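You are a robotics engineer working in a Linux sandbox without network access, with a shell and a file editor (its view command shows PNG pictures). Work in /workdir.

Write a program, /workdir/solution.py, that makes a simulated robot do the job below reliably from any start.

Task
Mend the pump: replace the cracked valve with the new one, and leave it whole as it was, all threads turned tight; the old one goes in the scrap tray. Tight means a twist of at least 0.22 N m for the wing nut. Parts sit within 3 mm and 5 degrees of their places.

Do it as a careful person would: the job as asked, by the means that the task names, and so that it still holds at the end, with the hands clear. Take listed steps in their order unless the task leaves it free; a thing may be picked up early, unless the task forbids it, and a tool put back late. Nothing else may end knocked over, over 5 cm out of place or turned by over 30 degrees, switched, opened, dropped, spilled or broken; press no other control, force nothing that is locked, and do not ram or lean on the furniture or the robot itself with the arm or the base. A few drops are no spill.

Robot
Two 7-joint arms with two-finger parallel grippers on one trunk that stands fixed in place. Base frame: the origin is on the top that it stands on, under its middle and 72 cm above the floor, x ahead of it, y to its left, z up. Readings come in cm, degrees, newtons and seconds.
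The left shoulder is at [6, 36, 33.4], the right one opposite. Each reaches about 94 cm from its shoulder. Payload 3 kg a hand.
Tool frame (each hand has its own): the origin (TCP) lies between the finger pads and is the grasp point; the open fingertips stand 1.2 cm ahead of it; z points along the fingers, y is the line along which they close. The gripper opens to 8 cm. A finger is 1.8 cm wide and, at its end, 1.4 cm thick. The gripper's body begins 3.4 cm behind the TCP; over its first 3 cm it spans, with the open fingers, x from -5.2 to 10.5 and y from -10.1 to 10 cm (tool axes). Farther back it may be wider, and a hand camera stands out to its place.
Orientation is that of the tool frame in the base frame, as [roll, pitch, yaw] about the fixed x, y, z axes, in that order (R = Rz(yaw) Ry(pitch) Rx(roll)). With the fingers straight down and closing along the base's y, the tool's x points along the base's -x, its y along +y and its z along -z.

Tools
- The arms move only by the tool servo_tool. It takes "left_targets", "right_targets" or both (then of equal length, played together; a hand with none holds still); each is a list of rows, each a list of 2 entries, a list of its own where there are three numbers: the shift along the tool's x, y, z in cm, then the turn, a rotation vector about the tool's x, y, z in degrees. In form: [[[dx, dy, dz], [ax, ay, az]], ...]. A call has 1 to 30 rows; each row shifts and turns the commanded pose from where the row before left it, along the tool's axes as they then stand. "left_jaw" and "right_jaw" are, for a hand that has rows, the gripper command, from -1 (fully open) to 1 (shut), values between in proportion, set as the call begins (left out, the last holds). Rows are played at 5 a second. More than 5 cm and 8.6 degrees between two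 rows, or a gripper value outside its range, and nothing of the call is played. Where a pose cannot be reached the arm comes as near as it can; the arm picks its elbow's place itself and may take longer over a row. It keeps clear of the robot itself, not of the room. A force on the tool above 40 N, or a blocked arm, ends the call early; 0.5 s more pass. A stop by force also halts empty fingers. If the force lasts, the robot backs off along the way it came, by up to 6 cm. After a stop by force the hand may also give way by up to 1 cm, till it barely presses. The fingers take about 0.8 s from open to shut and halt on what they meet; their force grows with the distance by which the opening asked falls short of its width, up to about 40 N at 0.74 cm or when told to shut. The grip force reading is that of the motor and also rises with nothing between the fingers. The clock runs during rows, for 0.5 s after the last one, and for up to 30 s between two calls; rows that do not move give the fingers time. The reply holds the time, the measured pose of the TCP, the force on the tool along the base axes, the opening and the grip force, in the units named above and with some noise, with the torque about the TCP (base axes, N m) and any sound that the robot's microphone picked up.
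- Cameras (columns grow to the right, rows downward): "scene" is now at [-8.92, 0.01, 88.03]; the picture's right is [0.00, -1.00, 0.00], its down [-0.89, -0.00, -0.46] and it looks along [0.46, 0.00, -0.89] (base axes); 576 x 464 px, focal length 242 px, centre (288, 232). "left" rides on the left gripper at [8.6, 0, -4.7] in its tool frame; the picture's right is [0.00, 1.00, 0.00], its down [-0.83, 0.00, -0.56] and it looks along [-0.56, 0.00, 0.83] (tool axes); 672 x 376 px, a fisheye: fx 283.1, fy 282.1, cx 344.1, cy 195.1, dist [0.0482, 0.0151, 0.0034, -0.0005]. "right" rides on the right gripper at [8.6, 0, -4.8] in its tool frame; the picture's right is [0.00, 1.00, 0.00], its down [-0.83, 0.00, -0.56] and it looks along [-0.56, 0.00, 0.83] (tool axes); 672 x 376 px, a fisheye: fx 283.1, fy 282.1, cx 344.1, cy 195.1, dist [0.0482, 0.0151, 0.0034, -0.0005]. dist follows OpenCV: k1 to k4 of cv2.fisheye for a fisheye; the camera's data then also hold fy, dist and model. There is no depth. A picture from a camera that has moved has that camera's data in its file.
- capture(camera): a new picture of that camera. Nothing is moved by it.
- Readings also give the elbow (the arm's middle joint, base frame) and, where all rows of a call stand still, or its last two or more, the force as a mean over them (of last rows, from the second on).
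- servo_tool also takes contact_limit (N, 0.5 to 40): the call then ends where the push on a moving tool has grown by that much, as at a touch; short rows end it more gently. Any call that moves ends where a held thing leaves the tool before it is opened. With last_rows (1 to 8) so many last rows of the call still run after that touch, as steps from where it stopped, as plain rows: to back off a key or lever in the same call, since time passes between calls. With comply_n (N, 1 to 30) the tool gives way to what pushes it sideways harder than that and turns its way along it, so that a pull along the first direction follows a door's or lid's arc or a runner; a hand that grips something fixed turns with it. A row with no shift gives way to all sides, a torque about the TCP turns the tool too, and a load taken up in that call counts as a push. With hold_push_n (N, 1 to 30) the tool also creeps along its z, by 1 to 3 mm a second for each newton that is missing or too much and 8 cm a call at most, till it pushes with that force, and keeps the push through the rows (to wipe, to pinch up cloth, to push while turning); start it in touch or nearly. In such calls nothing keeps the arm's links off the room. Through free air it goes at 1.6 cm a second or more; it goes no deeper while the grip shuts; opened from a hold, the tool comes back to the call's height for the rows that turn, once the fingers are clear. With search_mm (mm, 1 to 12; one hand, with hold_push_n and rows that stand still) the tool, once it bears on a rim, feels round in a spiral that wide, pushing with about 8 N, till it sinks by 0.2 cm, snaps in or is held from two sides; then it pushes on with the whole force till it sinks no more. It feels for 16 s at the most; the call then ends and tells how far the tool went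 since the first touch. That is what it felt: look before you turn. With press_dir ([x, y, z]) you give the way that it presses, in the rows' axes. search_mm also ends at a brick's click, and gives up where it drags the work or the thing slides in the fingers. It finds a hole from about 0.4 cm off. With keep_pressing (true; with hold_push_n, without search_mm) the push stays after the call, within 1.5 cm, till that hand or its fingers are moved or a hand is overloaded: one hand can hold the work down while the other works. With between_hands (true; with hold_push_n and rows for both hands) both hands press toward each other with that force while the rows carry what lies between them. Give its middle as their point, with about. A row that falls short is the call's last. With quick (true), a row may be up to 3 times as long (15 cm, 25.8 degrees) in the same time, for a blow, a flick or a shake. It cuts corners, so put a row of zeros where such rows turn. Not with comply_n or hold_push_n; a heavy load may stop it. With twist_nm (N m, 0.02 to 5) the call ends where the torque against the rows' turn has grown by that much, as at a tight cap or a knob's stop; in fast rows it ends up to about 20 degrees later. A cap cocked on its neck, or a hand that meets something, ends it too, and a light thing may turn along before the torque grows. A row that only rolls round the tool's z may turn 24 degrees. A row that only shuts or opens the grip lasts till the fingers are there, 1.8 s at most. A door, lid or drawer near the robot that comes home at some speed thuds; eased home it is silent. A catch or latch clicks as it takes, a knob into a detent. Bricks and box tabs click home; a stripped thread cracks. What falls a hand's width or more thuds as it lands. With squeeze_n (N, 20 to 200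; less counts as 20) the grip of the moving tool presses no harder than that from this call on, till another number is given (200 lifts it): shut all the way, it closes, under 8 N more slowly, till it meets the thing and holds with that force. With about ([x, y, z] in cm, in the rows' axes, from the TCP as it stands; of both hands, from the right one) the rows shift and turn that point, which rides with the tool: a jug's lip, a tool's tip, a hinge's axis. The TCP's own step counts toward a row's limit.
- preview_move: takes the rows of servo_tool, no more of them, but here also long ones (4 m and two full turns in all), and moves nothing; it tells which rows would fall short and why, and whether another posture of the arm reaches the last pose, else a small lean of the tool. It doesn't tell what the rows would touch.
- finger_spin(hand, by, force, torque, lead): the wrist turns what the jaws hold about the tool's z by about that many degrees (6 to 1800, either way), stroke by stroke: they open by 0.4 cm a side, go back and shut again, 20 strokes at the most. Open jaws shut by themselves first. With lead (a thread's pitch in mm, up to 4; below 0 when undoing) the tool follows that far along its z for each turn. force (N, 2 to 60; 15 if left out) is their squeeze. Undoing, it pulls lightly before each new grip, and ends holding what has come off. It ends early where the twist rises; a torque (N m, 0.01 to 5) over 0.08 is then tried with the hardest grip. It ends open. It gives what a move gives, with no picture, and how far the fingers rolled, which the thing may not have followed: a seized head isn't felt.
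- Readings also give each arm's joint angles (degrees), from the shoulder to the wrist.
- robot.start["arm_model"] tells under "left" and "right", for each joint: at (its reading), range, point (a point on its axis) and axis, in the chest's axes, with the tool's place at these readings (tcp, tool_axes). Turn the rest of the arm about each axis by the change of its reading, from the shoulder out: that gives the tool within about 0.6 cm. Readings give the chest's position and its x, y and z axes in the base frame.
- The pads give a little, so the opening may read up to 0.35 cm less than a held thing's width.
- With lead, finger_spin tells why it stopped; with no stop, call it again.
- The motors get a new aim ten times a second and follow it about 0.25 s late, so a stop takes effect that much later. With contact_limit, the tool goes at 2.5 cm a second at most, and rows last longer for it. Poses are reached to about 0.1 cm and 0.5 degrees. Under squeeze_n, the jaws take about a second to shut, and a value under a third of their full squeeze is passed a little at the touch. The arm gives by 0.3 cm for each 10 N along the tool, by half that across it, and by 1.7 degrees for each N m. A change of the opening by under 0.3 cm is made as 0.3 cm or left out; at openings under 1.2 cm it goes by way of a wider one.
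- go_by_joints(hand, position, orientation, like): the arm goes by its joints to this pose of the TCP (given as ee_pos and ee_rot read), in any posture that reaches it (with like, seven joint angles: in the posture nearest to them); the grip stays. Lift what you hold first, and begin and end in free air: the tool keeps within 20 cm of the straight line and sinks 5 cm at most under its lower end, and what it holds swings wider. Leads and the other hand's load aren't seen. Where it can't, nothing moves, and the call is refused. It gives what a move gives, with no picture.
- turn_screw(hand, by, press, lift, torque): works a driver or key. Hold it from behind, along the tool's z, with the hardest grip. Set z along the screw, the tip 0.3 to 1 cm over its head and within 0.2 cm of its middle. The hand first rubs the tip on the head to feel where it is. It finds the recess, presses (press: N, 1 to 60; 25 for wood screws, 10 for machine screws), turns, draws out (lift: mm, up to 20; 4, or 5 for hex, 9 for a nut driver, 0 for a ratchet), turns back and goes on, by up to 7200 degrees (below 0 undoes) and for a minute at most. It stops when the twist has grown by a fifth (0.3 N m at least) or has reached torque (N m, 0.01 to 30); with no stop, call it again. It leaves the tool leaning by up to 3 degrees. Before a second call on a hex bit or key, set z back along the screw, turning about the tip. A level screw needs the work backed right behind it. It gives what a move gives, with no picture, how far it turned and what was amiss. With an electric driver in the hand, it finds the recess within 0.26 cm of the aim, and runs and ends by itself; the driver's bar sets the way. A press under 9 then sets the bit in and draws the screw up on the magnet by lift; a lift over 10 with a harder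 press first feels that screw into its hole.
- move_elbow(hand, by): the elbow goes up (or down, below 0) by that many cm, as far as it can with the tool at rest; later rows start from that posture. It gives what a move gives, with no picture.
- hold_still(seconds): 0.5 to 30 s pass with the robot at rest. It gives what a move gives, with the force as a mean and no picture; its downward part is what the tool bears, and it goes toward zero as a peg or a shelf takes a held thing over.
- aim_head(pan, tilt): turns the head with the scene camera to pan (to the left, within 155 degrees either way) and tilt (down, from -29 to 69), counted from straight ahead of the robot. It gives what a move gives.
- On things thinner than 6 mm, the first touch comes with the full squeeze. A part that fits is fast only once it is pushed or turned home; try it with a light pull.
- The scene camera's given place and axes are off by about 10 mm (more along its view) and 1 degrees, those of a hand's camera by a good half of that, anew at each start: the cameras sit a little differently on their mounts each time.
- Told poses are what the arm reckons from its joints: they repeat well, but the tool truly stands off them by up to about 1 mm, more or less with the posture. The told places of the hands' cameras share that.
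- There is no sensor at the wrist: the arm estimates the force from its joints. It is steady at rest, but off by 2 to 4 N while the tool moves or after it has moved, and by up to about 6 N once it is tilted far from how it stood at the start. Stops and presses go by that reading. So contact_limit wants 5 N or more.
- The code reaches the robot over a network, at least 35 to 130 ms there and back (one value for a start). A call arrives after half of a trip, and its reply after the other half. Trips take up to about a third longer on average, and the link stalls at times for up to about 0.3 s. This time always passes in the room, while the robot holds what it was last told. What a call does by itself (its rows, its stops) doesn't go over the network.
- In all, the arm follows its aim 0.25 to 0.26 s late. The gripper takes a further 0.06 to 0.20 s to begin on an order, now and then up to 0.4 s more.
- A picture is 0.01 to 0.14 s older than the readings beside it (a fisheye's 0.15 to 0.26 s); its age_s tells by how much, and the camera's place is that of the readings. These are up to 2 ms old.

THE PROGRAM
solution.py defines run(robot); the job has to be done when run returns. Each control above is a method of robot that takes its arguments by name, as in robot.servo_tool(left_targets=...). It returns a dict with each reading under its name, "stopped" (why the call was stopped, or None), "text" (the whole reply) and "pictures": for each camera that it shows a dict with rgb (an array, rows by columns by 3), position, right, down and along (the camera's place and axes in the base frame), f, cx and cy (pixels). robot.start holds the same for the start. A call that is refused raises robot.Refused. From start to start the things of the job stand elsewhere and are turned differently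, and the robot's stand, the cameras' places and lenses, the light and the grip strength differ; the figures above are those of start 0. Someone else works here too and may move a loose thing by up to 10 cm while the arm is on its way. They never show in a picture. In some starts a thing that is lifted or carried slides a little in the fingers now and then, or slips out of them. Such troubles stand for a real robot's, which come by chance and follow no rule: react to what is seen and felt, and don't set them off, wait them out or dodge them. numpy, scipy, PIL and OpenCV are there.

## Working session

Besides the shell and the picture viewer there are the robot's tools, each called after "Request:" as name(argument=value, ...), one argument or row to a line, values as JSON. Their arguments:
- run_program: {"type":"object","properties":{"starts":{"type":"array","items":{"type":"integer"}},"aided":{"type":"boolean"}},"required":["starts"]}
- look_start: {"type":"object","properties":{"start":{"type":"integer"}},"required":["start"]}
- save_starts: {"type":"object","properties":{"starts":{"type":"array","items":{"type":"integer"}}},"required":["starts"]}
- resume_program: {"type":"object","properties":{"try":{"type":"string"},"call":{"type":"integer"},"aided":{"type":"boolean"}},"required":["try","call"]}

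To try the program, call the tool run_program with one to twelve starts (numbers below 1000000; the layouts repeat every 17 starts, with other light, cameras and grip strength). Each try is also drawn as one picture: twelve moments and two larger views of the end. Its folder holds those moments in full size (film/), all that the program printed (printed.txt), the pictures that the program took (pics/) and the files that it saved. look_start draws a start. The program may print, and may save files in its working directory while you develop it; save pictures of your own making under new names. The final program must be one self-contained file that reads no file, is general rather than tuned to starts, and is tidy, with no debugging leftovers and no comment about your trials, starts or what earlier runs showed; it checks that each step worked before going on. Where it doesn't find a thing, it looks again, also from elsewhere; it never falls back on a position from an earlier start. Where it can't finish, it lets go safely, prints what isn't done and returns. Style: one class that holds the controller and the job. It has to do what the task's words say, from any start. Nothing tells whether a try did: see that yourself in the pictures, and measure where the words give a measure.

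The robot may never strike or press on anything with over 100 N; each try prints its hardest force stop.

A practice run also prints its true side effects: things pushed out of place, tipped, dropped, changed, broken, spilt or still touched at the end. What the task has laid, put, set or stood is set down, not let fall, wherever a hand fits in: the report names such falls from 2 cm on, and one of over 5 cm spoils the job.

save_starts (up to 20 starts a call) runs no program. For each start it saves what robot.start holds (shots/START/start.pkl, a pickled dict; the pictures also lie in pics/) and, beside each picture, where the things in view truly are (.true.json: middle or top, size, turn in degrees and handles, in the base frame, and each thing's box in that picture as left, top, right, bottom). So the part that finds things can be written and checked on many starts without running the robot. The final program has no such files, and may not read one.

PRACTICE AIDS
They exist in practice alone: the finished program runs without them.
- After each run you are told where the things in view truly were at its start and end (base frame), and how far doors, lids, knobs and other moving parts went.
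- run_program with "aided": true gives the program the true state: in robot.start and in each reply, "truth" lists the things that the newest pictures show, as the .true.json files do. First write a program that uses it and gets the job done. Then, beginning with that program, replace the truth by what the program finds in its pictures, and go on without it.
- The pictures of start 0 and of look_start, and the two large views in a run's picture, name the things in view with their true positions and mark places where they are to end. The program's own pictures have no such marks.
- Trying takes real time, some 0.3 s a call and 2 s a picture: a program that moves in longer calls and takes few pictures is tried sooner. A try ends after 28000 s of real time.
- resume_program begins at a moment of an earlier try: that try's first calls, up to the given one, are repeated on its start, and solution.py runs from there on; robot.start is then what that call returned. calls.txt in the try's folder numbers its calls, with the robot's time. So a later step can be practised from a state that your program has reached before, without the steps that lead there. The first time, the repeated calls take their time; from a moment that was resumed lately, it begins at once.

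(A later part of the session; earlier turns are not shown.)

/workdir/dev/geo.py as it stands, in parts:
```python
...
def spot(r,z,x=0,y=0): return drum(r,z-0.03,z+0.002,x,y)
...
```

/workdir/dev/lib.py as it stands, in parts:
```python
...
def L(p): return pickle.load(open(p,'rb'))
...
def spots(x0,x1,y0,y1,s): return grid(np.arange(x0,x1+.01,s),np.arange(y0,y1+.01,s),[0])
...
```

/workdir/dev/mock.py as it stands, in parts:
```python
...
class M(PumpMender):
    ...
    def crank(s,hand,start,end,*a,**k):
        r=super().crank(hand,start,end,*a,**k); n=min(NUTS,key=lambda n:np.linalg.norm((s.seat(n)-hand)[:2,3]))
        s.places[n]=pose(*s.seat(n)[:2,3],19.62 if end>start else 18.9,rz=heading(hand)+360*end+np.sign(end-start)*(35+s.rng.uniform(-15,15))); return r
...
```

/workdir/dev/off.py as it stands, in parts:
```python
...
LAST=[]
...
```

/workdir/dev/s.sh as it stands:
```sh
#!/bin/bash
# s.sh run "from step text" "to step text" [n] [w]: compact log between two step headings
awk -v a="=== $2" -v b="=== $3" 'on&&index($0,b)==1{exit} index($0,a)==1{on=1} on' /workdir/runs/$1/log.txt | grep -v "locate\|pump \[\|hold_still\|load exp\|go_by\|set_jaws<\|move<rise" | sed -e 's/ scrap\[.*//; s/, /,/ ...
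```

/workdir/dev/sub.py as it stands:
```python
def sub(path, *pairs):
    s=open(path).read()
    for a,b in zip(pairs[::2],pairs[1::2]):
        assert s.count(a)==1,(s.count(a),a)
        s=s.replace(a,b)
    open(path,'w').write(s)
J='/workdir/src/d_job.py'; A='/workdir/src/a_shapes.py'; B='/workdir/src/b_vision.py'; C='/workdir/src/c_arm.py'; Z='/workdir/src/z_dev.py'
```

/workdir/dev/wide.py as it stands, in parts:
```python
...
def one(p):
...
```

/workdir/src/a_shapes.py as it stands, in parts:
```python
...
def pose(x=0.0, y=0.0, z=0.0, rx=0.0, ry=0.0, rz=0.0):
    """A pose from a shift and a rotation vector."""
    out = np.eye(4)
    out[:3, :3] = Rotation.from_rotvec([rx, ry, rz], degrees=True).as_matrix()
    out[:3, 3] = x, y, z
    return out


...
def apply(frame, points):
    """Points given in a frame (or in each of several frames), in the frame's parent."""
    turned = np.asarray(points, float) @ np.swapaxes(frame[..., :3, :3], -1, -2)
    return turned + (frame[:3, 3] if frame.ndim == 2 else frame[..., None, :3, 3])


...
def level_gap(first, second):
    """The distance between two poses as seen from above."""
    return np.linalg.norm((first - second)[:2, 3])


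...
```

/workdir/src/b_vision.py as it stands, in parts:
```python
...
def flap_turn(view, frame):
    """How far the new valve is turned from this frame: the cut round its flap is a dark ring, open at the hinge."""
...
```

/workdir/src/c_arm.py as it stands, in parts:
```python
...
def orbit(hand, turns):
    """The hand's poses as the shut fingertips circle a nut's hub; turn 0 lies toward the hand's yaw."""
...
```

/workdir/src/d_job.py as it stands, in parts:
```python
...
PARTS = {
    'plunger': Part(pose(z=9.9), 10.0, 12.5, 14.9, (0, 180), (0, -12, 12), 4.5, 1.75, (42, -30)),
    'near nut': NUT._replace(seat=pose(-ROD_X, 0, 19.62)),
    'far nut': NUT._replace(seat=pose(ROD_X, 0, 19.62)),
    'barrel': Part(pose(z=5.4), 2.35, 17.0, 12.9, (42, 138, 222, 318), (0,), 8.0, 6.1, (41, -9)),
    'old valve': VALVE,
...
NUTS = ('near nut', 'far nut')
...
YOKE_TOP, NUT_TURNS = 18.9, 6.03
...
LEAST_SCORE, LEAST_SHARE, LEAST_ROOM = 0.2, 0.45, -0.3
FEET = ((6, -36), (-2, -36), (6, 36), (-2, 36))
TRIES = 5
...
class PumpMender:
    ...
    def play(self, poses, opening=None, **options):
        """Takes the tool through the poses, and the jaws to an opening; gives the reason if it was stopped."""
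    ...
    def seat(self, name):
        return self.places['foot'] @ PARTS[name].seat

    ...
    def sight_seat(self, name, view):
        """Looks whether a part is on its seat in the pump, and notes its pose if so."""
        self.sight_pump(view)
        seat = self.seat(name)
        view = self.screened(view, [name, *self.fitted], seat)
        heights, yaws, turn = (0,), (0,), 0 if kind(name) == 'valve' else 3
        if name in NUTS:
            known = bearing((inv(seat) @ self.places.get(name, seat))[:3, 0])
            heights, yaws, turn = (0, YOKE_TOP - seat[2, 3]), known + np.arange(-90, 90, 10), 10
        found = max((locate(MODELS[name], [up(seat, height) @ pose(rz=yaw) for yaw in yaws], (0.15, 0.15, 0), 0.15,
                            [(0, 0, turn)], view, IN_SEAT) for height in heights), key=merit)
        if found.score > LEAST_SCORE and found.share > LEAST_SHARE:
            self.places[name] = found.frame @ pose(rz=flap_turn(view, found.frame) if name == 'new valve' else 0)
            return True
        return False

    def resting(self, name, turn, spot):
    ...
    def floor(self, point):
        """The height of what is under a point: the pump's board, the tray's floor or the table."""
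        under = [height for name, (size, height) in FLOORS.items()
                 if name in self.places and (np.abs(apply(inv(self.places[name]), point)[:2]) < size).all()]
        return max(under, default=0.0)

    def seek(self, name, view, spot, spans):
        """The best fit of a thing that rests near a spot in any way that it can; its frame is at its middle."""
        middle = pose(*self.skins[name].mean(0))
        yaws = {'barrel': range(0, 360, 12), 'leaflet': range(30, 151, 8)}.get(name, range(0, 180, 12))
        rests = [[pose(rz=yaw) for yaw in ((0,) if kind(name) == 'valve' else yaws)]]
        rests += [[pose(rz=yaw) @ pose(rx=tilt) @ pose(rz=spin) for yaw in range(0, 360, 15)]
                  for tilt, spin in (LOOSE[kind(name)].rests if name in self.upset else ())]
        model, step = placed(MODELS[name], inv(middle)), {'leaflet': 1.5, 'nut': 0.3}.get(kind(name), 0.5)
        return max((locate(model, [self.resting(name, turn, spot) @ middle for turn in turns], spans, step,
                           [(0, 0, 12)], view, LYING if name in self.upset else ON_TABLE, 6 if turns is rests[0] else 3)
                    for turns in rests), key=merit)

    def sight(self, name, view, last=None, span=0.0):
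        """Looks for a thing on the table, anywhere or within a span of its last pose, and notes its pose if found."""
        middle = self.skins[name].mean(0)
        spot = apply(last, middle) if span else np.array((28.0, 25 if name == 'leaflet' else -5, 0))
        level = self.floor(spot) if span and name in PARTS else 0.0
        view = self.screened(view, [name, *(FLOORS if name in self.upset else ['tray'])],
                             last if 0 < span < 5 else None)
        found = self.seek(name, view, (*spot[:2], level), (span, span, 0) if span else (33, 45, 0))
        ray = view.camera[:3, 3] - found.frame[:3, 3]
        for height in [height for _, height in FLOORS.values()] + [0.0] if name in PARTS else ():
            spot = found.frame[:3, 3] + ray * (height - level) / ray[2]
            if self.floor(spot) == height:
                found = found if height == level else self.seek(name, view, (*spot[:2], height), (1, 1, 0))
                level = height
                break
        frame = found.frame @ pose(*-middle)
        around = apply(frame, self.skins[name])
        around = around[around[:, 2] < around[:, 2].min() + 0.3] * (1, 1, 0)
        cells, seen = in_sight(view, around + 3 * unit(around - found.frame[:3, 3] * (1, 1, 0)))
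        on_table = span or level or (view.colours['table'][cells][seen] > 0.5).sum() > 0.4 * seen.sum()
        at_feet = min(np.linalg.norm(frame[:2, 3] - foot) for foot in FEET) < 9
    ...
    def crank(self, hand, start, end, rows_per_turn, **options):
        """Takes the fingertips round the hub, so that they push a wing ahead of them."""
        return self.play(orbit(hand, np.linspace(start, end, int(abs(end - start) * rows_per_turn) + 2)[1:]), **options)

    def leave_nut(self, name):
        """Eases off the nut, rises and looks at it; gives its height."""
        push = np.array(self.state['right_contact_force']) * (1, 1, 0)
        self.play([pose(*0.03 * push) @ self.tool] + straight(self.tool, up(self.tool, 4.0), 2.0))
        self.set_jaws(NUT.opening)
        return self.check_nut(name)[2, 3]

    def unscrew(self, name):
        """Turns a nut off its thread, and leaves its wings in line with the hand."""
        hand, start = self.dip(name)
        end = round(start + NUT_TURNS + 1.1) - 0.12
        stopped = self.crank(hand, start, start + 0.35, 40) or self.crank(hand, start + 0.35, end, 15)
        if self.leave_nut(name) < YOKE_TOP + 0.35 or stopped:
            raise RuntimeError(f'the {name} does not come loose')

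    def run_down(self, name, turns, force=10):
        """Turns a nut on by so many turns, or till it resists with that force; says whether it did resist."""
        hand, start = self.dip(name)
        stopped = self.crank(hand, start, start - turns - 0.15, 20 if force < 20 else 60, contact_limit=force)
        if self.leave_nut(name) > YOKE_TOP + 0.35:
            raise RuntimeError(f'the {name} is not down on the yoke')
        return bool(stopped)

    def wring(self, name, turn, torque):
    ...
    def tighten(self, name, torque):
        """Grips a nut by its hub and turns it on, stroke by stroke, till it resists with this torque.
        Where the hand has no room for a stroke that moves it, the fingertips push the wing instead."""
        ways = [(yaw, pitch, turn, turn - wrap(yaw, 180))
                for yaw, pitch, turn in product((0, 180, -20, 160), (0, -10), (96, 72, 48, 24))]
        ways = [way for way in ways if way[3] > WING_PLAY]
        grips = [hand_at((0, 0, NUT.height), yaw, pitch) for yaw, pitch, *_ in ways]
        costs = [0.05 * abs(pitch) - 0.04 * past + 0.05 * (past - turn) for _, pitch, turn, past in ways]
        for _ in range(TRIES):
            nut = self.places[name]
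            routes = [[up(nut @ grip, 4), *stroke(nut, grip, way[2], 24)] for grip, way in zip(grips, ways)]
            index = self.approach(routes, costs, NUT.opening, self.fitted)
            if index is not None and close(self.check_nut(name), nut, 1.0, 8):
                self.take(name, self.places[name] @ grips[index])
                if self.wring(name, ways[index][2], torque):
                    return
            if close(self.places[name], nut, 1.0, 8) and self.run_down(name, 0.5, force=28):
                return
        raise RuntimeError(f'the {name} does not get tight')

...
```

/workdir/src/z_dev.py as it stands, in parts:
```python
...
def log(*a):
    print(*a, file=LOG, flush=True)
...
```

```bash
cd /workdir && cat > /tmp/e.py <<'E'
exec(open('/workdir/dev/sub.py').read())
sub(J,'''    def seek(self, name, view, spot, spans):
        """The best fit of a thing that rests near a spot in any way that it can; its frame is at its middle."""''',
'''    def seek(self, name, view, spot, span):
        """The best fit of a thing that rests near a spot in any way that it can; its frame is at its middle."""''',
'''for turn in turns], spans, step,
''','''for turn in turns], (span, span, 0), step,
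''',
'''        spot = apply(last, middle) if span else np.array((28.0, 25 if name == 'leaflet' else -5, 0))
        level = self.floor(spot) if span and name in PARTS else 0.0
''','''        spots = [apply(last, middle)] if span else np.add(SECTORS, (0, 30 * (name == 'leaflet')))
        level = self.floor(spots[0]) if span and name in PARTS else 0.0
''',
'''        found = self.seek(name, view, (*spot[:2], level), (span, span, 0) if span else (33, 45, 0))
''','''        found = max((self.seek(name, view, (*spot[:2], level), span or 16.5) for spot in spots), key=merit)
''','''(*spot[:2], height), (1, 1, 0))''','''(*spot[:2], height), 1)''',
'''FEET = ((6, -36)''','''SECTORS = list(product((11.5, 44.5), (-35, -5, 25)))  # of the table, which are searched one by one
FEET = ((6, -36)''')
E
python /tmp/e.py; export OMP_NUM_THREADS=1; time python dev/wide.py
```

```text
73
leaflet good 70 min score 0.67 share 0.73 p10 share 0.84 cpu 1.9
    022_start123 True None 0.84 0.93
    025_start149 True None 0.77 0.88
    028_start157 True None 0.94 0.92
new valve good 71 min score 0.30 share 0.74 p10 share 0.80 cpu 0.3
    028_start132 False None 0.18 0.94
    025_start149 False None 0.47 0.46
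tray good 67 min score 0.41 share 0.70 p10 share 0.82 cpu 2.8
    014_start0 True 31.8 0.55 0.84
    014_start4 False None 0.38 0.90
    022_start123 False None 0.34 0.81
    023_start140 False None 0.19 0.71
    028_start148 False None 0.37 0.93
    025_start153 False None 0.16 0.86
real	4m28.271s
user	7m42.459s
sys	0m0.825s
```

```bash
cd /workdir && cat > /tmp/q.py <<'E'
src=open('/workdir/dev/wide.py').read().split('ps={}')[0]; exec(src)
for r in ('014_start0','014_start4','023_start140','028_start148','025_start153','022_start123'):
    p=f'runs/{r}/view_1.pkl'; one(p); d=L(p); print(r,[t.get('top') for t in d['truth'] if t['name']=='scrap'],[f'{s.frame[:2,3].round()} {s.score:.2f} {s.share:.2f}' for s,_ in LAST])
from PIL import Image
Image.fromarray(L('runs/014_start0/view_1.pkl')['lens']['rgb']).resize((864,696),Image.LANCZOS).save('/tmp/a.png')
E
python /tmp/q.py
```

```text
014_start0 [[21.5, -23.0, 0.4]] ['[  8. -51.] 0.55 0.84', '[-3.  9.] 0.35 0.71', '[-3. 36.] 0.45 0.52', '[ 31. -24.] 0.23 0.39', '[ 28. -19.] 0.11 0.45', '[42. 41.] 0.11 0.81']
014_start4 [[20.4, -24.4, 0.4]] ['[ 20. -24.] 0.38 0.90', '[-5.  0.] 0.18 0.48', '[ 7. 11.] 0.17 0.67', '[ 29. -29.] 0.30 0.54', '[60.  3.] 0.21 0.49', '[35. 19.] 0.18 0.75']
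023_start140 [[20.4, -24.4, 0.4]] ['[ -4. -35.] 0.35 0.49', '[ 20. -21.] 0.19 0.71', '[-2. 36.] 0.25 0.55', '[ 29. -28.] 0.26 0.46', '[59.  3.] 0.19 0.40', '[59. 14.] 0.27 0.60']
028_start148 [[9.0, -16.0, 0.4]] ['[ -3. -34.] 0.38 0.54', '[  9. -15.] 0.37 0.93', '[-4. 35.] 0.46 0.55', '[ 32. -52.] 0.46 0.53', '[60.  9.] 0.17 0.25', '[40. 23.] 0.19 0.62']
025_start153 [[21.5, -23.0, 0.4]] ['[  5. -35.] 0.39 0.62', '[-3.  9.] 0.26 0.64', '[-3. 35.] 0.46 0.56', '[ 31. -24.] 0.21 0.48', '[ 32. -22.] 0.14 0.38', '[58. 18.] 0.16 0.86']
022_start123 [[20.4, -24.4, 0.4]] ['[ 22. -25.] 0.34 0.81', '[ 21. -23.] 0.19 0.56', '[-4. 35.] 0.19 0.52', '[ 30. -29.] 0.17 0.38', '[61.  4.] 0.19 0.30', '[35. 19.] 0.17 0.66']
```

View /tmp/a.png

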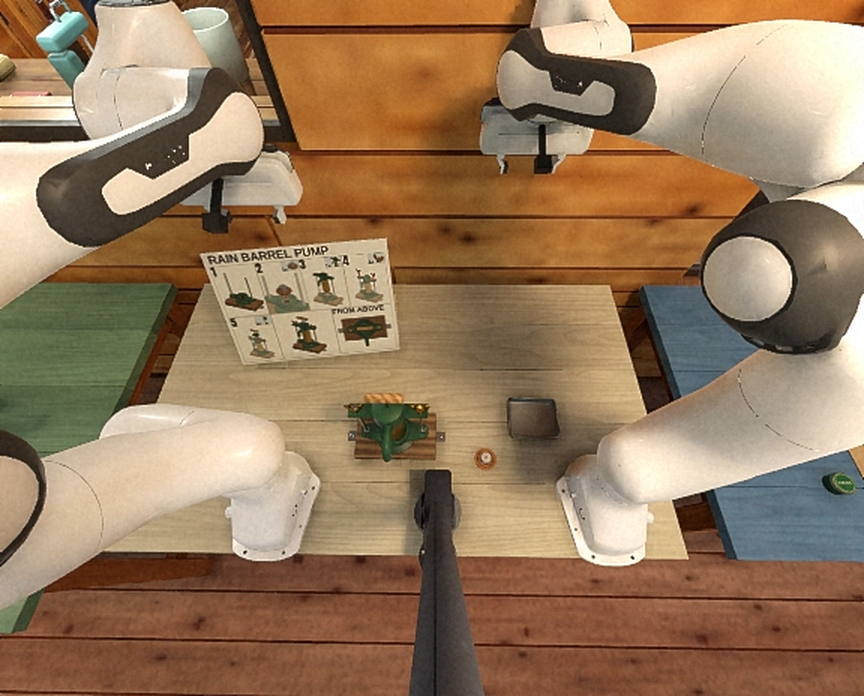

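```bash
cd /workdir && cat > /tmp/e.py <<'E'
exec(open('/workdir/dev/sub.py').read())
sub(J,'''def seek(self, name, view, spot, span):''','''def seek(self, name, view, spot, spans):''',
'''for turn in turns], (span, span, 0), step,
''','''for turn in turns], spans, step,
''',
'''        spots = [apply(last, middle)] if span else np.add(SECTORS, (0, 30 * (name == 'leaflet')))
''','''        spots, spans = ([apply(last, middle)], (span, span, 0)) if span else AREAS.get(name, AREAS['part'])
''',
'''(*spot[:2], level), span or 16.5)''','''(*spot[:2], level), spans)''',
'''(*spot[:2], height), 1)''','''(*spot[:2], height), (1, 1, 0))''',
'''SECTORS = list(product((11.5, 44.5), (-35, -5, 25)))  # of the table, which are searched one by one
''','''# the areas of the table that are searched one by one: their middles and their half size
AREAS = {'part': (list(product((11.5, 44.5), (-31, -2, 27))), (16.5, 15, 0)),
         'tray': ([(28, 0)], (33, 40, 0)), 'leaflet': ([(28, 25)], (33, 45, 0))}
''')
E
python /tmp/e.py; export OMP_NUM_THREADS=1; time python dev/wide.py; grep -A3 "def last\|def V" dev/lib.py | head -20
```

```text
73
leaflet good 70 min score 0.67 share 0.73 p10 share 0.84 cpu 0.5
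    022_start123 True None 0.84 0.93
    025_start149 True None 0.78 0.85
    028_start157 True None 0.94 0.92
new valve good 72 min score 0.23 share 0.74 p10 share 0.80 cpu 0.3
    028_start132 False None 0.18 0.94
tray good 68 min score 0.41 share 0.70 p10 share 0.83 cpu 0.9
    014_start0 False None 0.48 0.50
    014_start4 False None 0.38 0.90
    022_start123 False None 0.34 0.81
    023_start140 False None 0.34 0.53
    025_start153 False None 0.37 0.61
def V(path):
    d=L(path); p=d['lens']; im=cv2.GaussianBlur(p['rgb'].astype(np.float32),(0,0),0.6)
    v=View(p,d['camera'],im,None,d['robot'],shadow_mask(p,d['camera'],d['robot']))
    t=d['state']['table_tints'][d['name']]
real	2m7.289s
user	3m36.828s
sys	0m0.795s
```

```bash
cd /workdir && cat > /tmp/q.py <<'E'
exec(open('/workdir/dev/off.py').read())
import re
rows=[]
for lg in sorted(glob.glob('runs/02[5-9]*/log.txt')):
    run=lg.split('/')[1]; view=None; pump=None
    for l in open(lg):
        a=re.match(r' +view_(\d+) right',l)
        if a: view=int(a.group(1)); pump=None
        a=re.match(r' +pump \[([^]]*)\]',l)
        if a: pump=pose(*map(float,a.group(1).split()))
        a=re.match(r' +seat (near|far) nut \[([^]]*)\]',l)
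        if a and pump is not None:
            d=L(f'runs/{run}/view_{view}.pkl'); seat=pump@PARTS[a.group(1)+' nut'].seat; T=seat@pose(*map(float,a.group(2).split()))
            nuts=[t['centre'] for t in d['truth'] if t['name']=='wing nut' and np.hypot(*(t['centre'][:2]-seat[:2,3]))<1]
            if not nuts: continue
            ray=T[:3,3]+(0,0,1.2)-d['camera'][:3,3]; off=(seat-T)[:2,3]; k=off@ray[:2]/(ray[:2]@ray[:2])
            rows.append((nuts[0][2]-1.2,T[2,3],T[2,3]+k*ray[2],np.hypot(*off),run,view,np.hypot(*ray[:2])/-ray[2]))
print(len(rows))
for z in sorted({round(r[0],1) for r in rows}):
    rs=[r for r in rows if round(r[0],1)==z]; a=np.array([r[1:4] for r in rs])
    print(z,len(rs),'fit',np.percentile(a[:,0],[0,50,100]).round(2),'ray',np.percentile(a[:,1],[0,2,50,98,100]).round(2),'off',np.percentile(a[:,2],[50,98,100]).round(2))
print(np.percentile([r[6] for r in rows],[0,50,100]))
for r in rows:
    if 19.05<r[0]<19.5 or abs(r[2]-r[0])>0.25: print(r[4],r[5],np.round(r[:4],2))
E
python /tmp/q.py
```

```text
698
18.9 406 fit [18.86 18.89 18.92] ray [18.78 18.83 18.92 19.07 19.34] off [0.06 0.27 0.46]
19.0 12 fit [18.88 18.9  18.91] ray [18.92 18.92 19.07 19.22 19.23] off [0.3  0.41 0.41]
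19.1 6 fit [18.9  18.91 18.93] ray [19.13 19.13 19.16 19.27 19.28] off [0.4  0.47 0.47]
19.2 4 fit [18.91 19.26 19.61] ray [19.25 19.25 19.36 19.4  19.4 ] off [0.46 0.55 0.55]
19.3 2 fit [18.9  19.25 19.6 ] ray [19.28 19.28 19.37 19.46 19.46] off [0.34 0.34 0.34]
19.6 268 fit [19.59 19.62 19.66] ray [19.55 19.58 19.66 19.77 19.8 ] off [0.06 0.22 0.3 ]
[0.57 0.96 1.64]
025_start151 500 [18.9  18.91 19.26  0.43]
025_start151 658 [18.9  18.9  19.23  0.43]
025_start151 763 [18.9  18.9  19.25  0.45]
028_start102 90 [18.9  18.91 19.3   0.36]
028_start157 92 [18.9  18.9  19.22  0.31]
029_start162 90 [18.9  18.91 19.34  0.46]
029_start162 288 [19.3  18.9  19.28  0.34]
029_start162 364 [19.3  19.6  19.46  0.34]
029_start162 373 [19.2 19.6 19.4  0.4]
029_start162 379 [19.2  18.91 19.34  0.55]
029_start162 388 [19.2  18.91 19.25  0.51]
029_start162 393 [19.2  19.61 19.38  0.35]
029_start162 402 [19.1  18.9  19.15  0.46]
029_start162 407 [19.1  18.91 19.28  0.47]
029_start166 317 [19.1  18.93 19.18  0.26]
029_start166 397 [19.1  18.92 19.23  0.43]
029_start166 406 [19.1  18.9  19.13  0.38]
029_start166 411 [19.1  18.91 19.15  0.33]
```

```bash
cd /workdir && for r in runs/02[89]*; do echo -n "$(basename $r | cut -c1-3,10-) "; awk '/^=== /{p=0} /=== run the far nut down/{p=1} p' $r/log.txt | grep -E "crank" | awk '{n=$4; s=""; if (match($0,/stopped in row [0-9]+/)) {s="S" substr($0,RSTART+15,RLENGTH-15); match($0,/F\[[^]]*\]/); s=s substr($0,RSTART,RLENGTH)}; printf "%s%s ", n, s}'; awk '/^=== /{p=0} /=== run the far nut down/{p=1} p' $r/log.txt | grep -E "seat far|reach" | sed -e 's/  */ /g; s/seat far nut//; s/reach.*yaw/yaw/; s/room.*//' | tr '\n' ' '; echo; done | cut -c1-220; grep -m1 "stopped in row 29" runs/029_start162/log.txt | cut -c150-600
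```

```text
028102 30 30 30 30 4 #323 450.1 approach<approach<reach 9 {'right_jaw': 0.2} p[17.0, 16.42, 25.52] r[179.9, -0.1, -90.5] F[-0.3, 0.4, 1.2] Tz0.16 w3.33 g0.0 q[ 72 3 6 127 0 50 -11]   yaw 90 lean [-0. 0.]    [ 0.09 0.02 -
028110 30 30 30 30 4 #279 389.7 approach<approach<reach 17 {'right_jaw': 0.2} p[12.12, 21.23, 25.6] r[-179.7, 9.8, -80.1] F[0.5, 0.4, 2.1] Tz0.06 w3.25 g0.0 q[ 69 6 15 126 2 39 -18]   yaw 100 lean [ 0. -10.]    [ 0.08 0.
028115 30 30 30 30 4 #292 430.1 approach<approach<reach 12 {'right_jaw': 0.2} p[17.39, 26.45, 25.71] r[-179.7, 20.2, -5.1] F[1.3, 1.1, 1.6] Tz-0.16 w3.32 g0.1 q[ 52 23 26 102 12 60 -105]   yaw 175 lean [ 0. -20.]    [-0.
028132 30 30 30 30 4 #313 475.6 approach<approach<reach 11 {'right_jaw': 0.2} p[17.26, 26.43, 25.72] r[180.0, 20.0, -4.5] F[0.6, 0.2, 1.0] Tz0.17 w3.3 g0.0 q[ 66 21 10 102 18 62 -109]   yaw 175 lean [ 0. -20.]    [ -0.05
028146 
028148 30 30 30 30 4 #283 429.7 approach<approach<reach 11 {'right_jaw': 0.2} p[17.24, 26.39, 25.79] r[-180.0, 19.9, -4.7] F[0.9, -0.3, -0.5] Tz0.13 w3.29 g0.0 q[ 60 22 16 102 16 62 -107]   yaw 175 lean [ 0. -20.]    [-0
028151 30S6F[1.0, 2.1, -1.5] 30 30 30 30 4 #269 390.2 approach<approach<reach 11 {'right_jaw': 0.2} p[17.15, 26.25, 25.76] r[179.8, 20.1, -10.7] F[1.0, 0.6, -2.2] Tz0.1 w3.33 g0.0 q[ 62 20 14 104 18 59 -103]   yaw 170 le
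028155 
028156 30 30 30 30 4 #256 382.5 approach<approach<reach 17 {'right_jaw': 0.2} p[11.91, 21.28, 25.73] r[-179.8, 10.1, -85.8] F[1.0, 2.5, 0.3] Tz0.06 w3.3 g0.2 q[ 61 6 23 126 -1 38 -10]   yaw 94 lean [ -0. -10.]    [-0.02 
028157 30 30 30 30 4 #301 439.4 approach<approach<reach 13 {'right_jaw': 0.2} p[11.92, 11.41, 25.47] r[-180.0, 0.1, 4.2] F[-1.2, -1.6, -1.2] Tz0.04 w3.3 g0.1 q[ 75 -6 8 138 1 48 -102]   yaw 184 lean [-0. 0.]    [-0.03 0.
028158 30 30 30 30 4 #250 365.9 approach<approach<reach 17 {'right_jaw': 0.2} p[11.98, 21.22, 25.61] r[-179.9, 10.0, -85.9] F[0.4, 1.3, 1.6] Tz0.02 w3.3 g0.1 q[ 63 6 21 126 -1 38 -10]   yaw 94 lean [ -0. -10.]    [ 0.11 
028159 30 30 30 30 4 #247 362.9 approach<approach<reach 17 {'right_jaw': 0.2} p[12.01, 21.26, 25.57] r[-179.7, 10.1, -80.1] F[0.2, 0.6, 1.3] Tz0.14 w3.3 g0.0 q[ 75 6 9 126 3 38 -18]   yaw 100 lean [ -0. -10.]    [ 0.08 0
029146 30 30 30 30 4 #255 388.7 approach<approach<reach 14 {'right_jaw': 0.2} p[12.07, 21.22, 25.63] r[-179.7, 10.2, -79.9] F[1.8, -0.3, 1.0] Tz0.04 w3.28 g0.0 q[ 70 6 13 126 2 38 -18]   yaw 100 lean [ -0. -10.]    [ 0.1
029155 30 30 30 30 4 #267 379.1 approach<approach<reach 17 {'right_jaw': 0.2} p[12.09, 21.39, 25.71] r[-179.9, 9.9, -80.2] F[-1.2, -0.1, 0.1] Tz-0.04 w3.33 g0.0 q[ 74 6 9 126 3 39 -18]   yaw 100 lean [ 0. -10.]    [ 0.03
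029160 30 30 30 30 4 #256 377.9 approach<approach<reach 14 {'right_jaw': 0.2} p[12.09, 21.37, 25.7] r[179.9, 10.0, -80.8] F[1.4, -1.1, 0.7] Tz0.06 w3.32 g0.0 q[ 71 6 12 126 2 39 -18]   yaw 99 lean [ 0. -10.]    [ 0.13 0.
029161 30 30 30 30 4 #304 460.7 approach<approach<reach 14 {'right_jaw': 0.2} p[12.0, 21.27, 25.62] r[179.9, 10.2, -85.7] F[-0.5, 0.1, -0.1] Tz-0.01 w3.3 g0.0 q[ 75 6 9 126 2 38 -12]   yaw 94 lean [ 0. -10.]    [ 0.03 0.
029162 30 30S29F[-3.1, 1.0, 0.1] #276 410.7 approach<approach<reach 17 {'right_jaw': 0.2} p[12.01, 21.13, 25.63] r[180.0, 10.1, -86.0] F[0.9, 0.1, -0.7] Tz-0.03 w3.3 g0.0 q[ 65 6 19 127 0 38 -10]   yaw 94 lean [ 0. -10.]
029163 30 30 30 30 4 #288 415.4 approach<approach<reach 17 {'right_jaw': 0.2} p[12.12, 21.24, 25.63] r[-179.7, 9.9, -86.0] F[0.5, -0.2, -1.0] Tz0.01 w3.31 g0.0 q[ 75 6 9 126 1 38 -11]   yaw 94 lean [ 0. -10.]    [ 0.04 0
029164 30 30 30 30 4 #286 424.8 approach<approach<reach 6 {'right_jaw': 0.2} p[16.98, 21.42, 25.44] r[-179.9, -0.1, -19.7] F[0.1, -0.6, 1.5] Tz-0.13 w3.31 g0.0 q[ 74 11 5 116 -1 53 -80]   yaw 160 lean [-0. 0.]    [ 0.04 
029165 30 30 30 30 4 #279 392.7 approach<approach<reach 11 {'right_jaw': 0.2} p[17.46, 26.36, 25.71] r[179.8, 20.1, -10.8] F[0.0, -0.3, 0.7] Tz0.13 w3.31 g0.1 q[ 73 20 2 103 22 60 -106]   yaw 170 lean [ -0. -20.]    [ 0.
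029166 30 30 30S26F[-0.3, -1.6, -0.1] #304 441.1 approach<approach<reach 11 {'right_jaw': 0.2} p[17.21, 26.32, 25.76] r[179.8, 19.5, -6.0] F[-1.9, -2.3, 0.4] Tz-0.06 w3.3 g0.0 q[ 53 22 25 102 12 60 -104]   yaw 174 lean [
029167 
029168 30 30 30 30 4 #248 362.8 approach<approach<reach 11 {'right_jaw': 0.2} p[17.39, 26.34, 25.71] r[-179.9, 20.0, -5.6] F[-0.7, -0.1, 1.6] Tz0.13 w3.3 g0.1 q[ 58 22 19 102 15 61 -106]   yaw 174 lean [ 0. -20.]    [ 0.
029169 30 30 30 30 4 #267 376.5 approach<approach<reach 17 {'right_jaw': 0.2} p[12.05, 21.25, 25.61] r[-179.9, 9.9, -80.8] F[-0.7, -0.3, -1.5] Tz0.04 w3.31 g0.0 q[ 72 6 12 126 2 39 -17]   yaw 99 lean [ 0. -10.]    [ 0.06
 124  -4  34  -6] STOP stopped in row 29 (right hand): the force on the tool changed by as much as was asked; the commanded pose now lies on the row's line, as far along as the tool got stopped in row 29 (right hand): the force on the tool changed by as much as was asked; the commanded pose now lies on the row's line, as far along as the tool got
```

```bash
cd /workdir && K=nut dev/s.sh 029_start166 "run the far nut down" "put in the near nut" 30 170;  K=nut dev/s.sh 029_start166 "tighten the far nut" "tighten the near nut" 60 150 | grep -v "settle\|#.* reach\|#.* approach\|leave_nut\|move<dip"
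```

```text
=== run the far nut down (snap_302) t=437.2 cpu=66
#304 441.1 reach 11 {jaw0.2} p[17.21,26.32,25.76] r[179.8,19.5,-6.0] F[-1.9,-2.3,0.4] Tz-0.06 w3.3 
 reach [15.1 24.44 21.74] yaw 174 lean [ 0. -20.] room 0.9 of 216
 view_307 nut[17.0,26.4,20.8]/170/0 nut[34.0,1.9,1.2]/-97/0
 seat far nut [-0.01 0.12 -0.01 -0.02 0.03 79.49]
#309 444.8 move<settle<dip 2 p[16.63,23.7,25.68] r[-179.9,20.2,-5.4] F[-1.3,0.7,0.4] Tz-0.15 w0.0 
#310 446.9 move<dip<run_down 4 {lim10} p[16.6,23.68,21.78] r[-179.9,20.2,-5.3] F[0.4,-0.7,1.1] Tz-0.07 w0.0 
#311 457.5 crank<run_down<go 30 {lim10} p[17.62,28.9,21.78] r[179.8,19.6,-6.0] F[-2.8,-0.6,-0.1] Tz-0.07 w0.0 
#312 468.2 crank<run_down<go 30 {lim10} p[16.8,23.6,21.69] r[179.8,19.5,-6.0] F[-0.4,-1.3,0.2] Tz-0.07 w0.0 
#313 477.3 crank<run_down<go 30 {lim10} p[15.08,25.96,21.71] r[179.8,19.6,-6.0] F[-0.3,-1.6,-0.1] Tz-0.11 w0.0 STOP stopped in row 26 : the force on the tool changed by a
#314 478.5 leave_nut<run_down<go 3 p[15.03,25.95,25.67] r[179.8,19.5,-6.0] F[-0.8,-1.1,-0.6] Tz-0.07 w0.0 
 view_317 nut[17.0,26.4,20.3]/118/0 nut[34.0,1.9,1.2]/-97/0
 seat far nut [ 0.03 0.26 -0.69 0.07 -0.06 28.39]
=== tighten the far nut (snap_390) t=602.1 cpu=73
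 reach NONE of 28 best room -1.7
 reach [15.28 24.39 21.74] yaw 174 lean [ 0. -20.] room 1.1 of 216
 view_397 nut[17.0,26.4,20.3]/118/0 nut[17.0,13.6,20.1]/147/0
 seat far nut [ 0.09 0.42 -0.7 0.04 -0.03 28.4 ]
#401 621.9 crank<run_down<tighten 30 {lim28} p[19.28,28.02,21.69] r[179.7,20.1,-5.7] F[-0.4,-0.9,-0.5] Tz-0.18 w0.0 
#402 624.5 crank<run_down<tighten 10 {lim28} p[19.07,25.18,21.65] r[179.7,20.1,-5.7] F[-1.5,-2.2,-0.5] Tz-0.14 w0.0 
 view_406 nut[17.0,26.4,20.3]/-75/0 nut[17.0,13.6,20.1]/147/0
 seat far nut [ 0.11 0.36 -0.72 0.02 -0.04 15.02]
 reach NONE of 28 best room -2.3
 reach [15.24 24.35 21.74] yaw 174 lean [ 0. -20.] room 1.1 of 216
 view_411 nut[17.0,26.4,20.3]/-75/0 nut[17.0,13.6,20.1]/147/0
 seat far nut [ 0.09 0.32 -0.71 0.01 -0.04 15.34]
#415 642.8 crank<run_down<tighten 30 {lim28} p[19.32,27.4,21.68] r[-179.6,19.8,-5.4] F[-0.7,3.3,1.3] Tz-0.17 w0.0 
#416 645.4 crank<run_down<tighten 10 {lim28} p[19.03,24.53,21.65] r[-179.7,19.8,-5.4] F[-0.2,-1.6,0.9] Tz-0.19 w0.0 
 view_420 nut[17.0,26.4,20.2]/108/0 nut[17.0,13.6,20.1]/147/0
 seat far nut [ 0.12 0.29 -0.73 0.02 0.01 19.07]
 reach NONE of 28 best room -2.1
 reach [15.23 24.35 21.74] yaw 174 lean [ 0. -20.] room 1.1 of 216
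 view_425 nut[17.0,26.4,20.2]/108/0 nut[17.0,13.6,20.1]/147/0
 seat far nut [ 0.12 0.26 -0.73 0.04 0.01 19.51]
#429 663.3 crank<run_down<tighten 30 {lim28} p[17.33,28.86,21.78] r[-179.6,20.4,-5.4] F[-6.5,3.5,2.9] Tz-0.24 w0.0 STOP stopped in row 28 : the force 
 view_433 nut[17.0,26.4,20.2]/45/0 nut[17.0,13.6,20.1]/147/0
 seat far nut [ 0.09 0.25 -0.74 0.05 -0.05 -44.68]
```

```bash
cd /workdir && for a in "029_start162 90" "028_start102 90" "028_start157 92" "025_start151 500"; do set -- $a; grep -B3 -A9 "view_$2 " runs/$1/log.txt | grep -v "^#.*hold_still" | grep "view_\|pump \[\|locate\|seat\|reach \[" | sed -e 's/  */ /g; s/new\[[^ ]* //; s/scrap.*//' | cut -c1-210; done; cat dev/crop.py
```

```text
 reach [ 9.75 23.09 21.64] yaw 94 lean [ 0. -10.] room 1.1 of 216 cpu 0.8
 view_90 right barrel[8.9,15.0,12.6]/-90/0 plunger[42.1,-30.1,8.1]/-100/0 nut[12.0,21.4,20.1]/-90/0 nut[36.1,1.9,1.2]/82/0 cra[12.0,15.0,6.0]/-90/0 
 pump [11.92 15.02 0. -0. -0. 89.45] same
 locate nut span (0.15, 0.15, 0) -> [11.83 21.34 19.63 -0.01 0.01 89.08] score 0.36 share 0.54 cpu 0.1
 locate nut span (0.15, 0.15, 0) -> [11.82 21.85 18.91 0. 0.01 89. ] score 0.44 share 0.59 cpu 0.1
 seat far nut [ 0.43 0.16 -0.71 0.01 0.01 -0.45]
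 reach [14.96 18.34 21.5 ] yaw 90 lean [0. 0.] room 2.3 of 216 cpu 0.8
 view_90 right barrel[13.9,10.0,12.6]/-90/0 plunger[42.2,-30.0,8.1]/-100/0 nut[17.0,16.4,20.1]/-90/0 nut[36.9,-0.9,1.2]/81/0 cra[17.0,10.0,6.0]/-90/0 
 pump [16.93 10.01 -0. 0. -0.01 89.64] 
 locate nut span (0.15, 0.15, 0) -> [16.96 16.24 19.62 0.02 -0.02 89.65] score 0.34 share 0.56 cpu 0.1
 locate nut span (0.15, 0.15, 0) -> [16.99 16.77 18.91 -0.01 0.01 89.02] score 0.43 share 0.60 cpu 0.1
 seat far nut [ 0.36 -0.02 -0.71 0. 0.02 -0.62]
 reach [ 9.75 13.17 21.5 ] yaw 94 lean [0. 0.] room 1.8 of 216 cpu 0.7
 view_92 right barrel[8.9,5.0,12.6]/-90/0 plunger[36.0,-53.2,8.1]/-100/0 nut[12.0,11.4,20.1]/-90/0 nut[34.0,1.9,1.2]/-83/0 cra[12.0,5.0,6.0]/-90/0 
 pump [11.93 5. -0. -0. -0.01 89.46] same
 locate nut span (0.15, 0.15, 0) -> [11.86 11.2 19.62 -0.01 -0.01 88.95] score 0.44 share 0.55 cpu 0.1
 locate nut span (0.15, 0.15, 0) -> [11.86 11.68 18.9 0.01 0.01 88.94] score 0.54 share 0.61 cpu 0.1
 seat far nut [ 0.28 0.14 -0.72 0.02 -0. -0.52]
 reach [16.89 26.34 20.4 ] yaw 116 lean [ 0.02 -10. ] room -0.2 of 32 cpu 0.4
 view_500 right barrel[13.9,20.0,12.7]/-91/0 plunger[42.2,-30.1,8.1]/-101/0 nut[17.0,26.4,20.1]/117/0 nut[17.0,13.6,20.1]/-75/0 
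 pump [16.82 19.93 -0. 0.02 0. 88.97] 
 locate nut span (0.15, 0.15, 0) -> [ 16.89 26.19 19.62 0. -0.05 114.95] score 0.26 share 0.48 cpu 0.1
 locate nut span (0.15, 0.15, 0) -> [ 16.71 26.69 18.91 -0.01 -0.03 116.1 ] score 0.35 share 0.54 cpu 0.1
 seat far nut [ 0.36 0.24 -0.71 -0.03 0.01 27.13]
"""crop.py key run/n ...: crops round the true place of a thing, without marks (left) """
exec(open('/workdir/dev/lib.py').read())
ims=[]; key=sys.argv[1].replace('_',' ')
for a in sys.argv[2:]:
    run,n=a.split('/'); n,*r=n.split(':'); r=int(r[0]) if r else 60; v,d=V(f'/workdir/runs/{run}/view_{n}.pkl')
    ts=[t for t in d['truth'] if key in t['name']]; t=min(ts,key=lambda t:t['centre'][2]); c=project(v.lens,apply(inv(v.camera),t['centre']))[0].astype(int)
    im=cv2.copyMakeBorder(v.lens['rgb'][:,:,::-1],r,r,r,r,cv2.BORDER_CONSTANT)[c[1]:c[1]+2*r,c[0]:c[0]+2*r]
    im=cv2.resize(im,(420,420),interpolation=cv2.INTER_CUBIC); cv2.putText(im,a[-7:],(5,20),0,.6,(0,0,255),2); ims.append(im)
montage(ims,3)
```

```bash
cd /workdir && cat > /tmp/q.py <<'E'
exec(open('/workdir/dev/off.py').read())
import re
rows=[]
for lg in sorted(glob.glob('runs/02[5-9]*/log.txt')):
    run=lg.split('/')[1]; view=None; pump=None
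    for l in open(lg):
        a=re.match(r' +view_(\d+) right(.*)',l)
        if a: view=int(a.group(1)); pump=None; nuts=[np.array(list(map(float,x.split(',')))) for x in re.findall(r'nut\[([^]]*)\]',a.group(2))]
        a=re.match(r' +pump \[([^]]*)\](.*)',l)
        if a: pump=pose(*map(float,a.group(1).split())); same='same' in a.group(2)
        a=re.match(r' +seat (near|far) nut \[([^]]*)\]',l)
        if a and pump is not None:
            seat=pump@PARTS[a.group(1)+' nut'].seat; T=seat@pose(*map(float,a.group(2).split()))
            n=[t for t in nuts if np.hypot(*(t[:2]-seat[:2,3]))<1]
            if n and n[0][2] in (20.1,20.8): rows.append((*(seat[:2,3]-n[0][:2]),*(T[:2,3]-n[0][:2]),same,a.group(1)=='far'))
R=np.array(rows); print(len(R),R[:,4].mean())
for far in (0,1):
  r=R[R[:,5]==far]; s,n=r[:,:2],r[:,2:4]; d=n-s; L_=np.linalg.norm(d,axis=1,keepdims=True)
  for nm,e in (('seat',s),('nut',n),('mean',(s+n)/2),('clip.15',s+d*np.minimum(1,.15/L_)),('clip.1',s+d*np.minimum(1,.1/L_))):
    print(far,nm,e.mean(0).round(2),np.percentile(np.linalg.norm(e,axis=1),[50,90,98,100]).round(2))
E
python /tmp/q.py
```

```text
674 0.06083086053412463
0 seat [-0.03 -0.  ] [0.08 0.16 0.19 0.21]
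0 nut [-0.04  0.02] [0.08 0.14 0.17 0.19]
0 mean [-0.03  0.01] [0.08 0.14 0.16 0.17]
0 clip.15 [-0.04  0.02] [0.08 0.14 0.17 0.19]
0 clip.1 [-0.04  0.02] [0.08 0.14 0.17 0.19]
1 seat [ 0.01 -0.01] [0.08 0.14 0.21 0.25]
1 nut [-0.06  0.01] [0.1  0.17 0.25 0.48]
1 mean [-0.02  0.  ] [0.08 0.13 0.17 0.25]
1 clip.15 [-0.05  0.  ] [0.09 0.16 0.18 0.2 ]
1 clip.1 [-0.04  0.  ] [0.09 0.14 0.17 0.2 ]/tmp/q.py:19: RuntimeWarning: divide by zero encountered in divide
  for nm,e in (('seat',s),('nut',n),('mean',(s+n)/2),('clip.15',s+d*np.minimum(1,.15/L_)),('clip.1',s+d*np.minimum(1,.1/L_))):
```

```bash
cd /workdir && cat > /tmp/e.py <<'E'
exec(open('/workdir/dev/sub.py').read())
sub(J,'''        """Takes the fingertips round the hub, so that they push a wing ahead of them."""
        return self.play(orbit(hand, np.linspace(start, end, int(abs(end - start) * rows_per_turn) + 2)[1:]), **options)
''','''        """Takes the fingertips round the hub, so that they push a wing ahead of them. After a stop they ease off
        and push again; says whether the nut resisted, which it does if it stops them twice in the same place."""
        stuck = np.inf
        for _ in range(4 * TRIES):
            span = np.clip(end - start, -0.8, 0.8)
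            turns = start + np.linspace(0, span, int(abs(span) * rows_per_turn) + 2)
            poses, start = orbit(hand, turns), turns[-1]
            if self.play(poses[1:], **options):
                at = turns[np.argmin([level_gap(self.tool, spot) for spot in poses])]
                if abs(at - stuck) < 0.12:
                    return True
                stuck, start = at, at - 0.08 * np.sign(span)
                self.play(orbit(hand, [start]))
            elif abs(end - start) < 0.01:
                break
        return False
''','''        stopped = self.crank(hand, start, start + 0.35, 40) or self.crank(hand, start + 0.35, end, 15)
        if self.leave_nut(name) < YOKE_TOP + 0.35 or stopped:''','''        resisted = self.crank(hand, start, start + 0.35, 40) or self.crank(hand, start + 0.35, end, 15)
        if self.leave_nut(name) < YOKE_TOP + 0.35 or resisted:''',
'''        stopped = self.crank(hand, start, start - turns - 0.15,''','''        resisted = self.crank(hand, start, start - turns - 0.15,''',
'''        return bool(stopped)
''','''        return resisted
''','self.run_down(name, 0.5, force=28)','self.run_down(name, 1.1, force=28)',
'''        if found.score > LEAST_SCORE and found.share > LEAST_SHARE:
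            self.places[name] = found.frame @ pose(rz=flap_turn(view, found.frame) if name == 'new valve' else 0)
            return True
        return False
''','''        if found.score < LEAST_SCORE or found.share < LEAST_SHARE:
            return False
        frame = found.frame @ pose(rz=flap_turn(view, found.frame) if name == 'new valve' else 0)
        if name in NUTS:  # its rod leaves it little play
            frame[:2, 3] = frame[:2, 3].clip(seat[:2, 3] - 0.1, seat[:2, 3] + 0.1)
        self.places[name] = frame
        return True
''')
E
python /tmp/e.py; grep -n "crank\|run_down" dev/mock.py dev/mockfall.py | head; sed -n 1,80p dev/mock.py | cut -c1-220
```

```text
dev/mock.py:50:    def crank(s,hand,start,end,*a,**k):
dev/mock.py:51:        r=super().crank(hand,start,end,*a,**k); n=min(NUTS,key=lambda n:np.linalg.norm((s.seat(n)-hand)[:2,3]))
"""kinematic mock: checks planning only"""
import sys,json,pickle,time,traceback,inspect
exec(''.join(open(f'/workdir/src/{n}.py').read() for n in ('a_shapes','b_vision','c_arm','d_job')))
np.set_printoptions(precision=1,suppress=True,linewidth=200)
def things(i):
    d={}
    for t in json.load(open(f'/workdir/shots/{i}/pics/000_scene.true.json'))['things']: d.setdefault(t['name'],t)
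    return d
class Robot:
    class Refused(Exception): pass
    def __init__(s,i):
        s.start=pickle.load(open(f'/workdir/shots/{i}/start.pkl','rb')); s.q={h:np.array(s.start[h+'_joint angles']) for h in ('left','right')}; s.w={'left':8,'right':8}; s.t=0; s.lim=np.array(s.start['arm_model']['right
    def out(s,stopped=None):
        o={'stopped':stopped,'text':''}
        for h in s.q:
            T=sided(h,link_frames(s.q[h])[8])
            o.update({h+'_ee_pos':T[:3,3],h+'_ee_rot':Rotation.from_matrix(T[:3,:3]).as_euler('xyz',degrees=True),h+'_joint angles':s.q[h],h+'_grip_width':s.w[h],h+'_contact_force':[0,0,0],h+'_ft_torque':[0,0,s.tz],h+'_f
        return o
    def servo_tool(s,**k):
        h='left' if 'left_targets' in k else 'right'; rows=k[h+'_targets']; jaw=k.get(h+'_jaw')
        T=sided(h,link_frames(s.q[h])[8]); assert len(rows)<=30
        for a,b in rows:
            assert np.linalg.norm(a)<=5 and np.linalg.norm(b)<=8.6,(a,b)
            T=T@pose(*a,*b); s.q[h]=follow(s.q[h][None],sided(h,T)[None],s.lim,4)[0][0]; s.t+=.2
        s.t+=.6; s.tz+=.1
        if jaw is not None: s.w[h]=max(4*(1-jaw),s.next_w if jaw==1 else 0); s.tz=0
        return s.out()
    def preview_move(s,**k): return {'text':'ok'}
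    def hold_still(s,**k): s.t+=.5; return s.out()
    def go_by_joints(s,hand,position,orientation,like):
        s.q[hand]=np.array(like); s.nj=getattr(s,'nj',0)+1; assert np.linalg.norm(sided(hand,link_frames(like)[8])[:3,3]-position)<.5
        s.t+=3; return s.out()
class M(PumpMender):
    def __init__(s,i):
        super().__init__(Robot(i)); s.d=things(i); s.i=i; s.log=[]; s.rng=np.random.default_rng(i); s.asides=0; s.high={}
    def look(s,camera='right'): return None
    def survey(s):
        d=s.d; s.place_pump(pose(*d['pump plunger']['centre'][:2],0,rz=90)); s.park_left_arm()
        for n in NUTS: s.places[n]=up(s.places[n],-.72)
        for yaw in (70,160,115):
            above=s.places['foot'][:3,3]
            s.reach([[hand_at(above+(0,0,34),yaw+turn)@pose(x=back)] for back in(4,8,12) for turn in(0,-15,15)],0.5*np.arange(9),8.0)
        s.places['leaflet']=pose(*d['leaflet']['centre'][:2],0,rz=d['leaflet']['yaw']+180); s.places['new valve']=pose(*d['new valve']['centre'][:2],rz=d['new valve']['yaw']+180); s.places['tray']=pose(*d['scrap']['top']
        s.bare=lattice((14,27,0),1)+(38,-17,0); s.wall=s.places['foot'][0,3]+45.5
    def sight_pump(s,v): pass
    def sight_load(s,v): pass
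    def sight_seat(s,name,v):
        if name in s.released: s.places[name]=s.released[name]
        return True
    def crank(s,hand,start,end,*a,**k):
        r=super().crank(hand,start,end,*a,**k); n=min(NUTS,key=lambda n:np.linalg.norm((s.seat(n)-hand)[:2,3]))
        s.places[n]=pose(*s.seat(n)[:2,3],19.62 if end>start else 18.9,rz=heading(hand)+360*end+np.sign(end-start)*(35+s.rng.uniform(-15,15))); return r
    def sight(s,name,*a):
        if name in s.released:
            T=s.released[name]; t=tilt_of(T); c=apply(T,s.skins[name].mean(0))*(1,1,0); ax=bearing(T[:3,2])+90
            if t<{'nut':38,'valve':75}.get(kind(name),8): s.places[name]=s.resting(name,pose(rz=bearing(T[:3,0])),c); s.upset.discard(name)
            elif t>170: s.places[name]=T
            else: r=min(LOOSE[kind(name)].rests,key=lambda r:abs(r[0]-t)+.01*abs(wrap(r[1]-np.degrees(np.arctan2(T[2,0],T[2,1]))))); s.places[name]=s.resting(name,pose(rz=ax)@pose(rx=r[0])@pose(rz=r[1]),c)
        return True
    def travel(s,poses,**k):
        if s.held: s.high.setdefault(s.held,[]).extend([f'{np.mean(poses,0)[2,3]:.0f}/{len(poses)}/x{np.max(poses,0)[0,3]:.0f}'] if len(poses)>5 and level_gap(poses[0],poses[-1])>8 else [])
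        super().travel(poses,**k)
    def hold(s,name,grip):
        s.tip_from=s.places[name]; super().hold(name,grip)
    def release(s):
        if 'pick' in [f.function for f in inspect.stack(0)[1:4]]:
            P=s.tip_from; s.tipped=True
            if tilt_of(P)>150: rim,ax,t=apply(P,(0,-3.08,14.5)),-P[:3,0],92
            else: ax=unit(np.cross(P[:3,2],(0,0,1))); rim,t=P[:3,3]+2.5*np.cross(P[:3,2],ax),tilt_of(P)
            s.grip=inv(pose(*rim,*t*ax)@pose(*-rim)@P)@s.tool
        return super().release()
    def take(s,name,goal,*a):
        s.robot.next_w=PARTS[name].width; g=super().take(name,goal,*a); s.robot.next_w=0; return g
    def put_aside(s):
        s.asides+=1; n=s.held; super().put_aside(); s.__dict__.setdefault('spots',{})[n]=','.join(f'{x:.0f}' for x in s.released[n][:2,3])
    def approach(s,routes,costs,opening,touching=(),**k):
        t=time.time(); who=[f.function for f in inspect.stack(0)[1:4] if f.function!='reach'][0]
        i=super().approach(routes,costs,opening,touching,**k)
        if i is None: s.log.append(f'   {who:10s} {str(s.held):9s} NONE best room {s.rooms_along(routes,opening,touching).max():.1f}')
        else:
```

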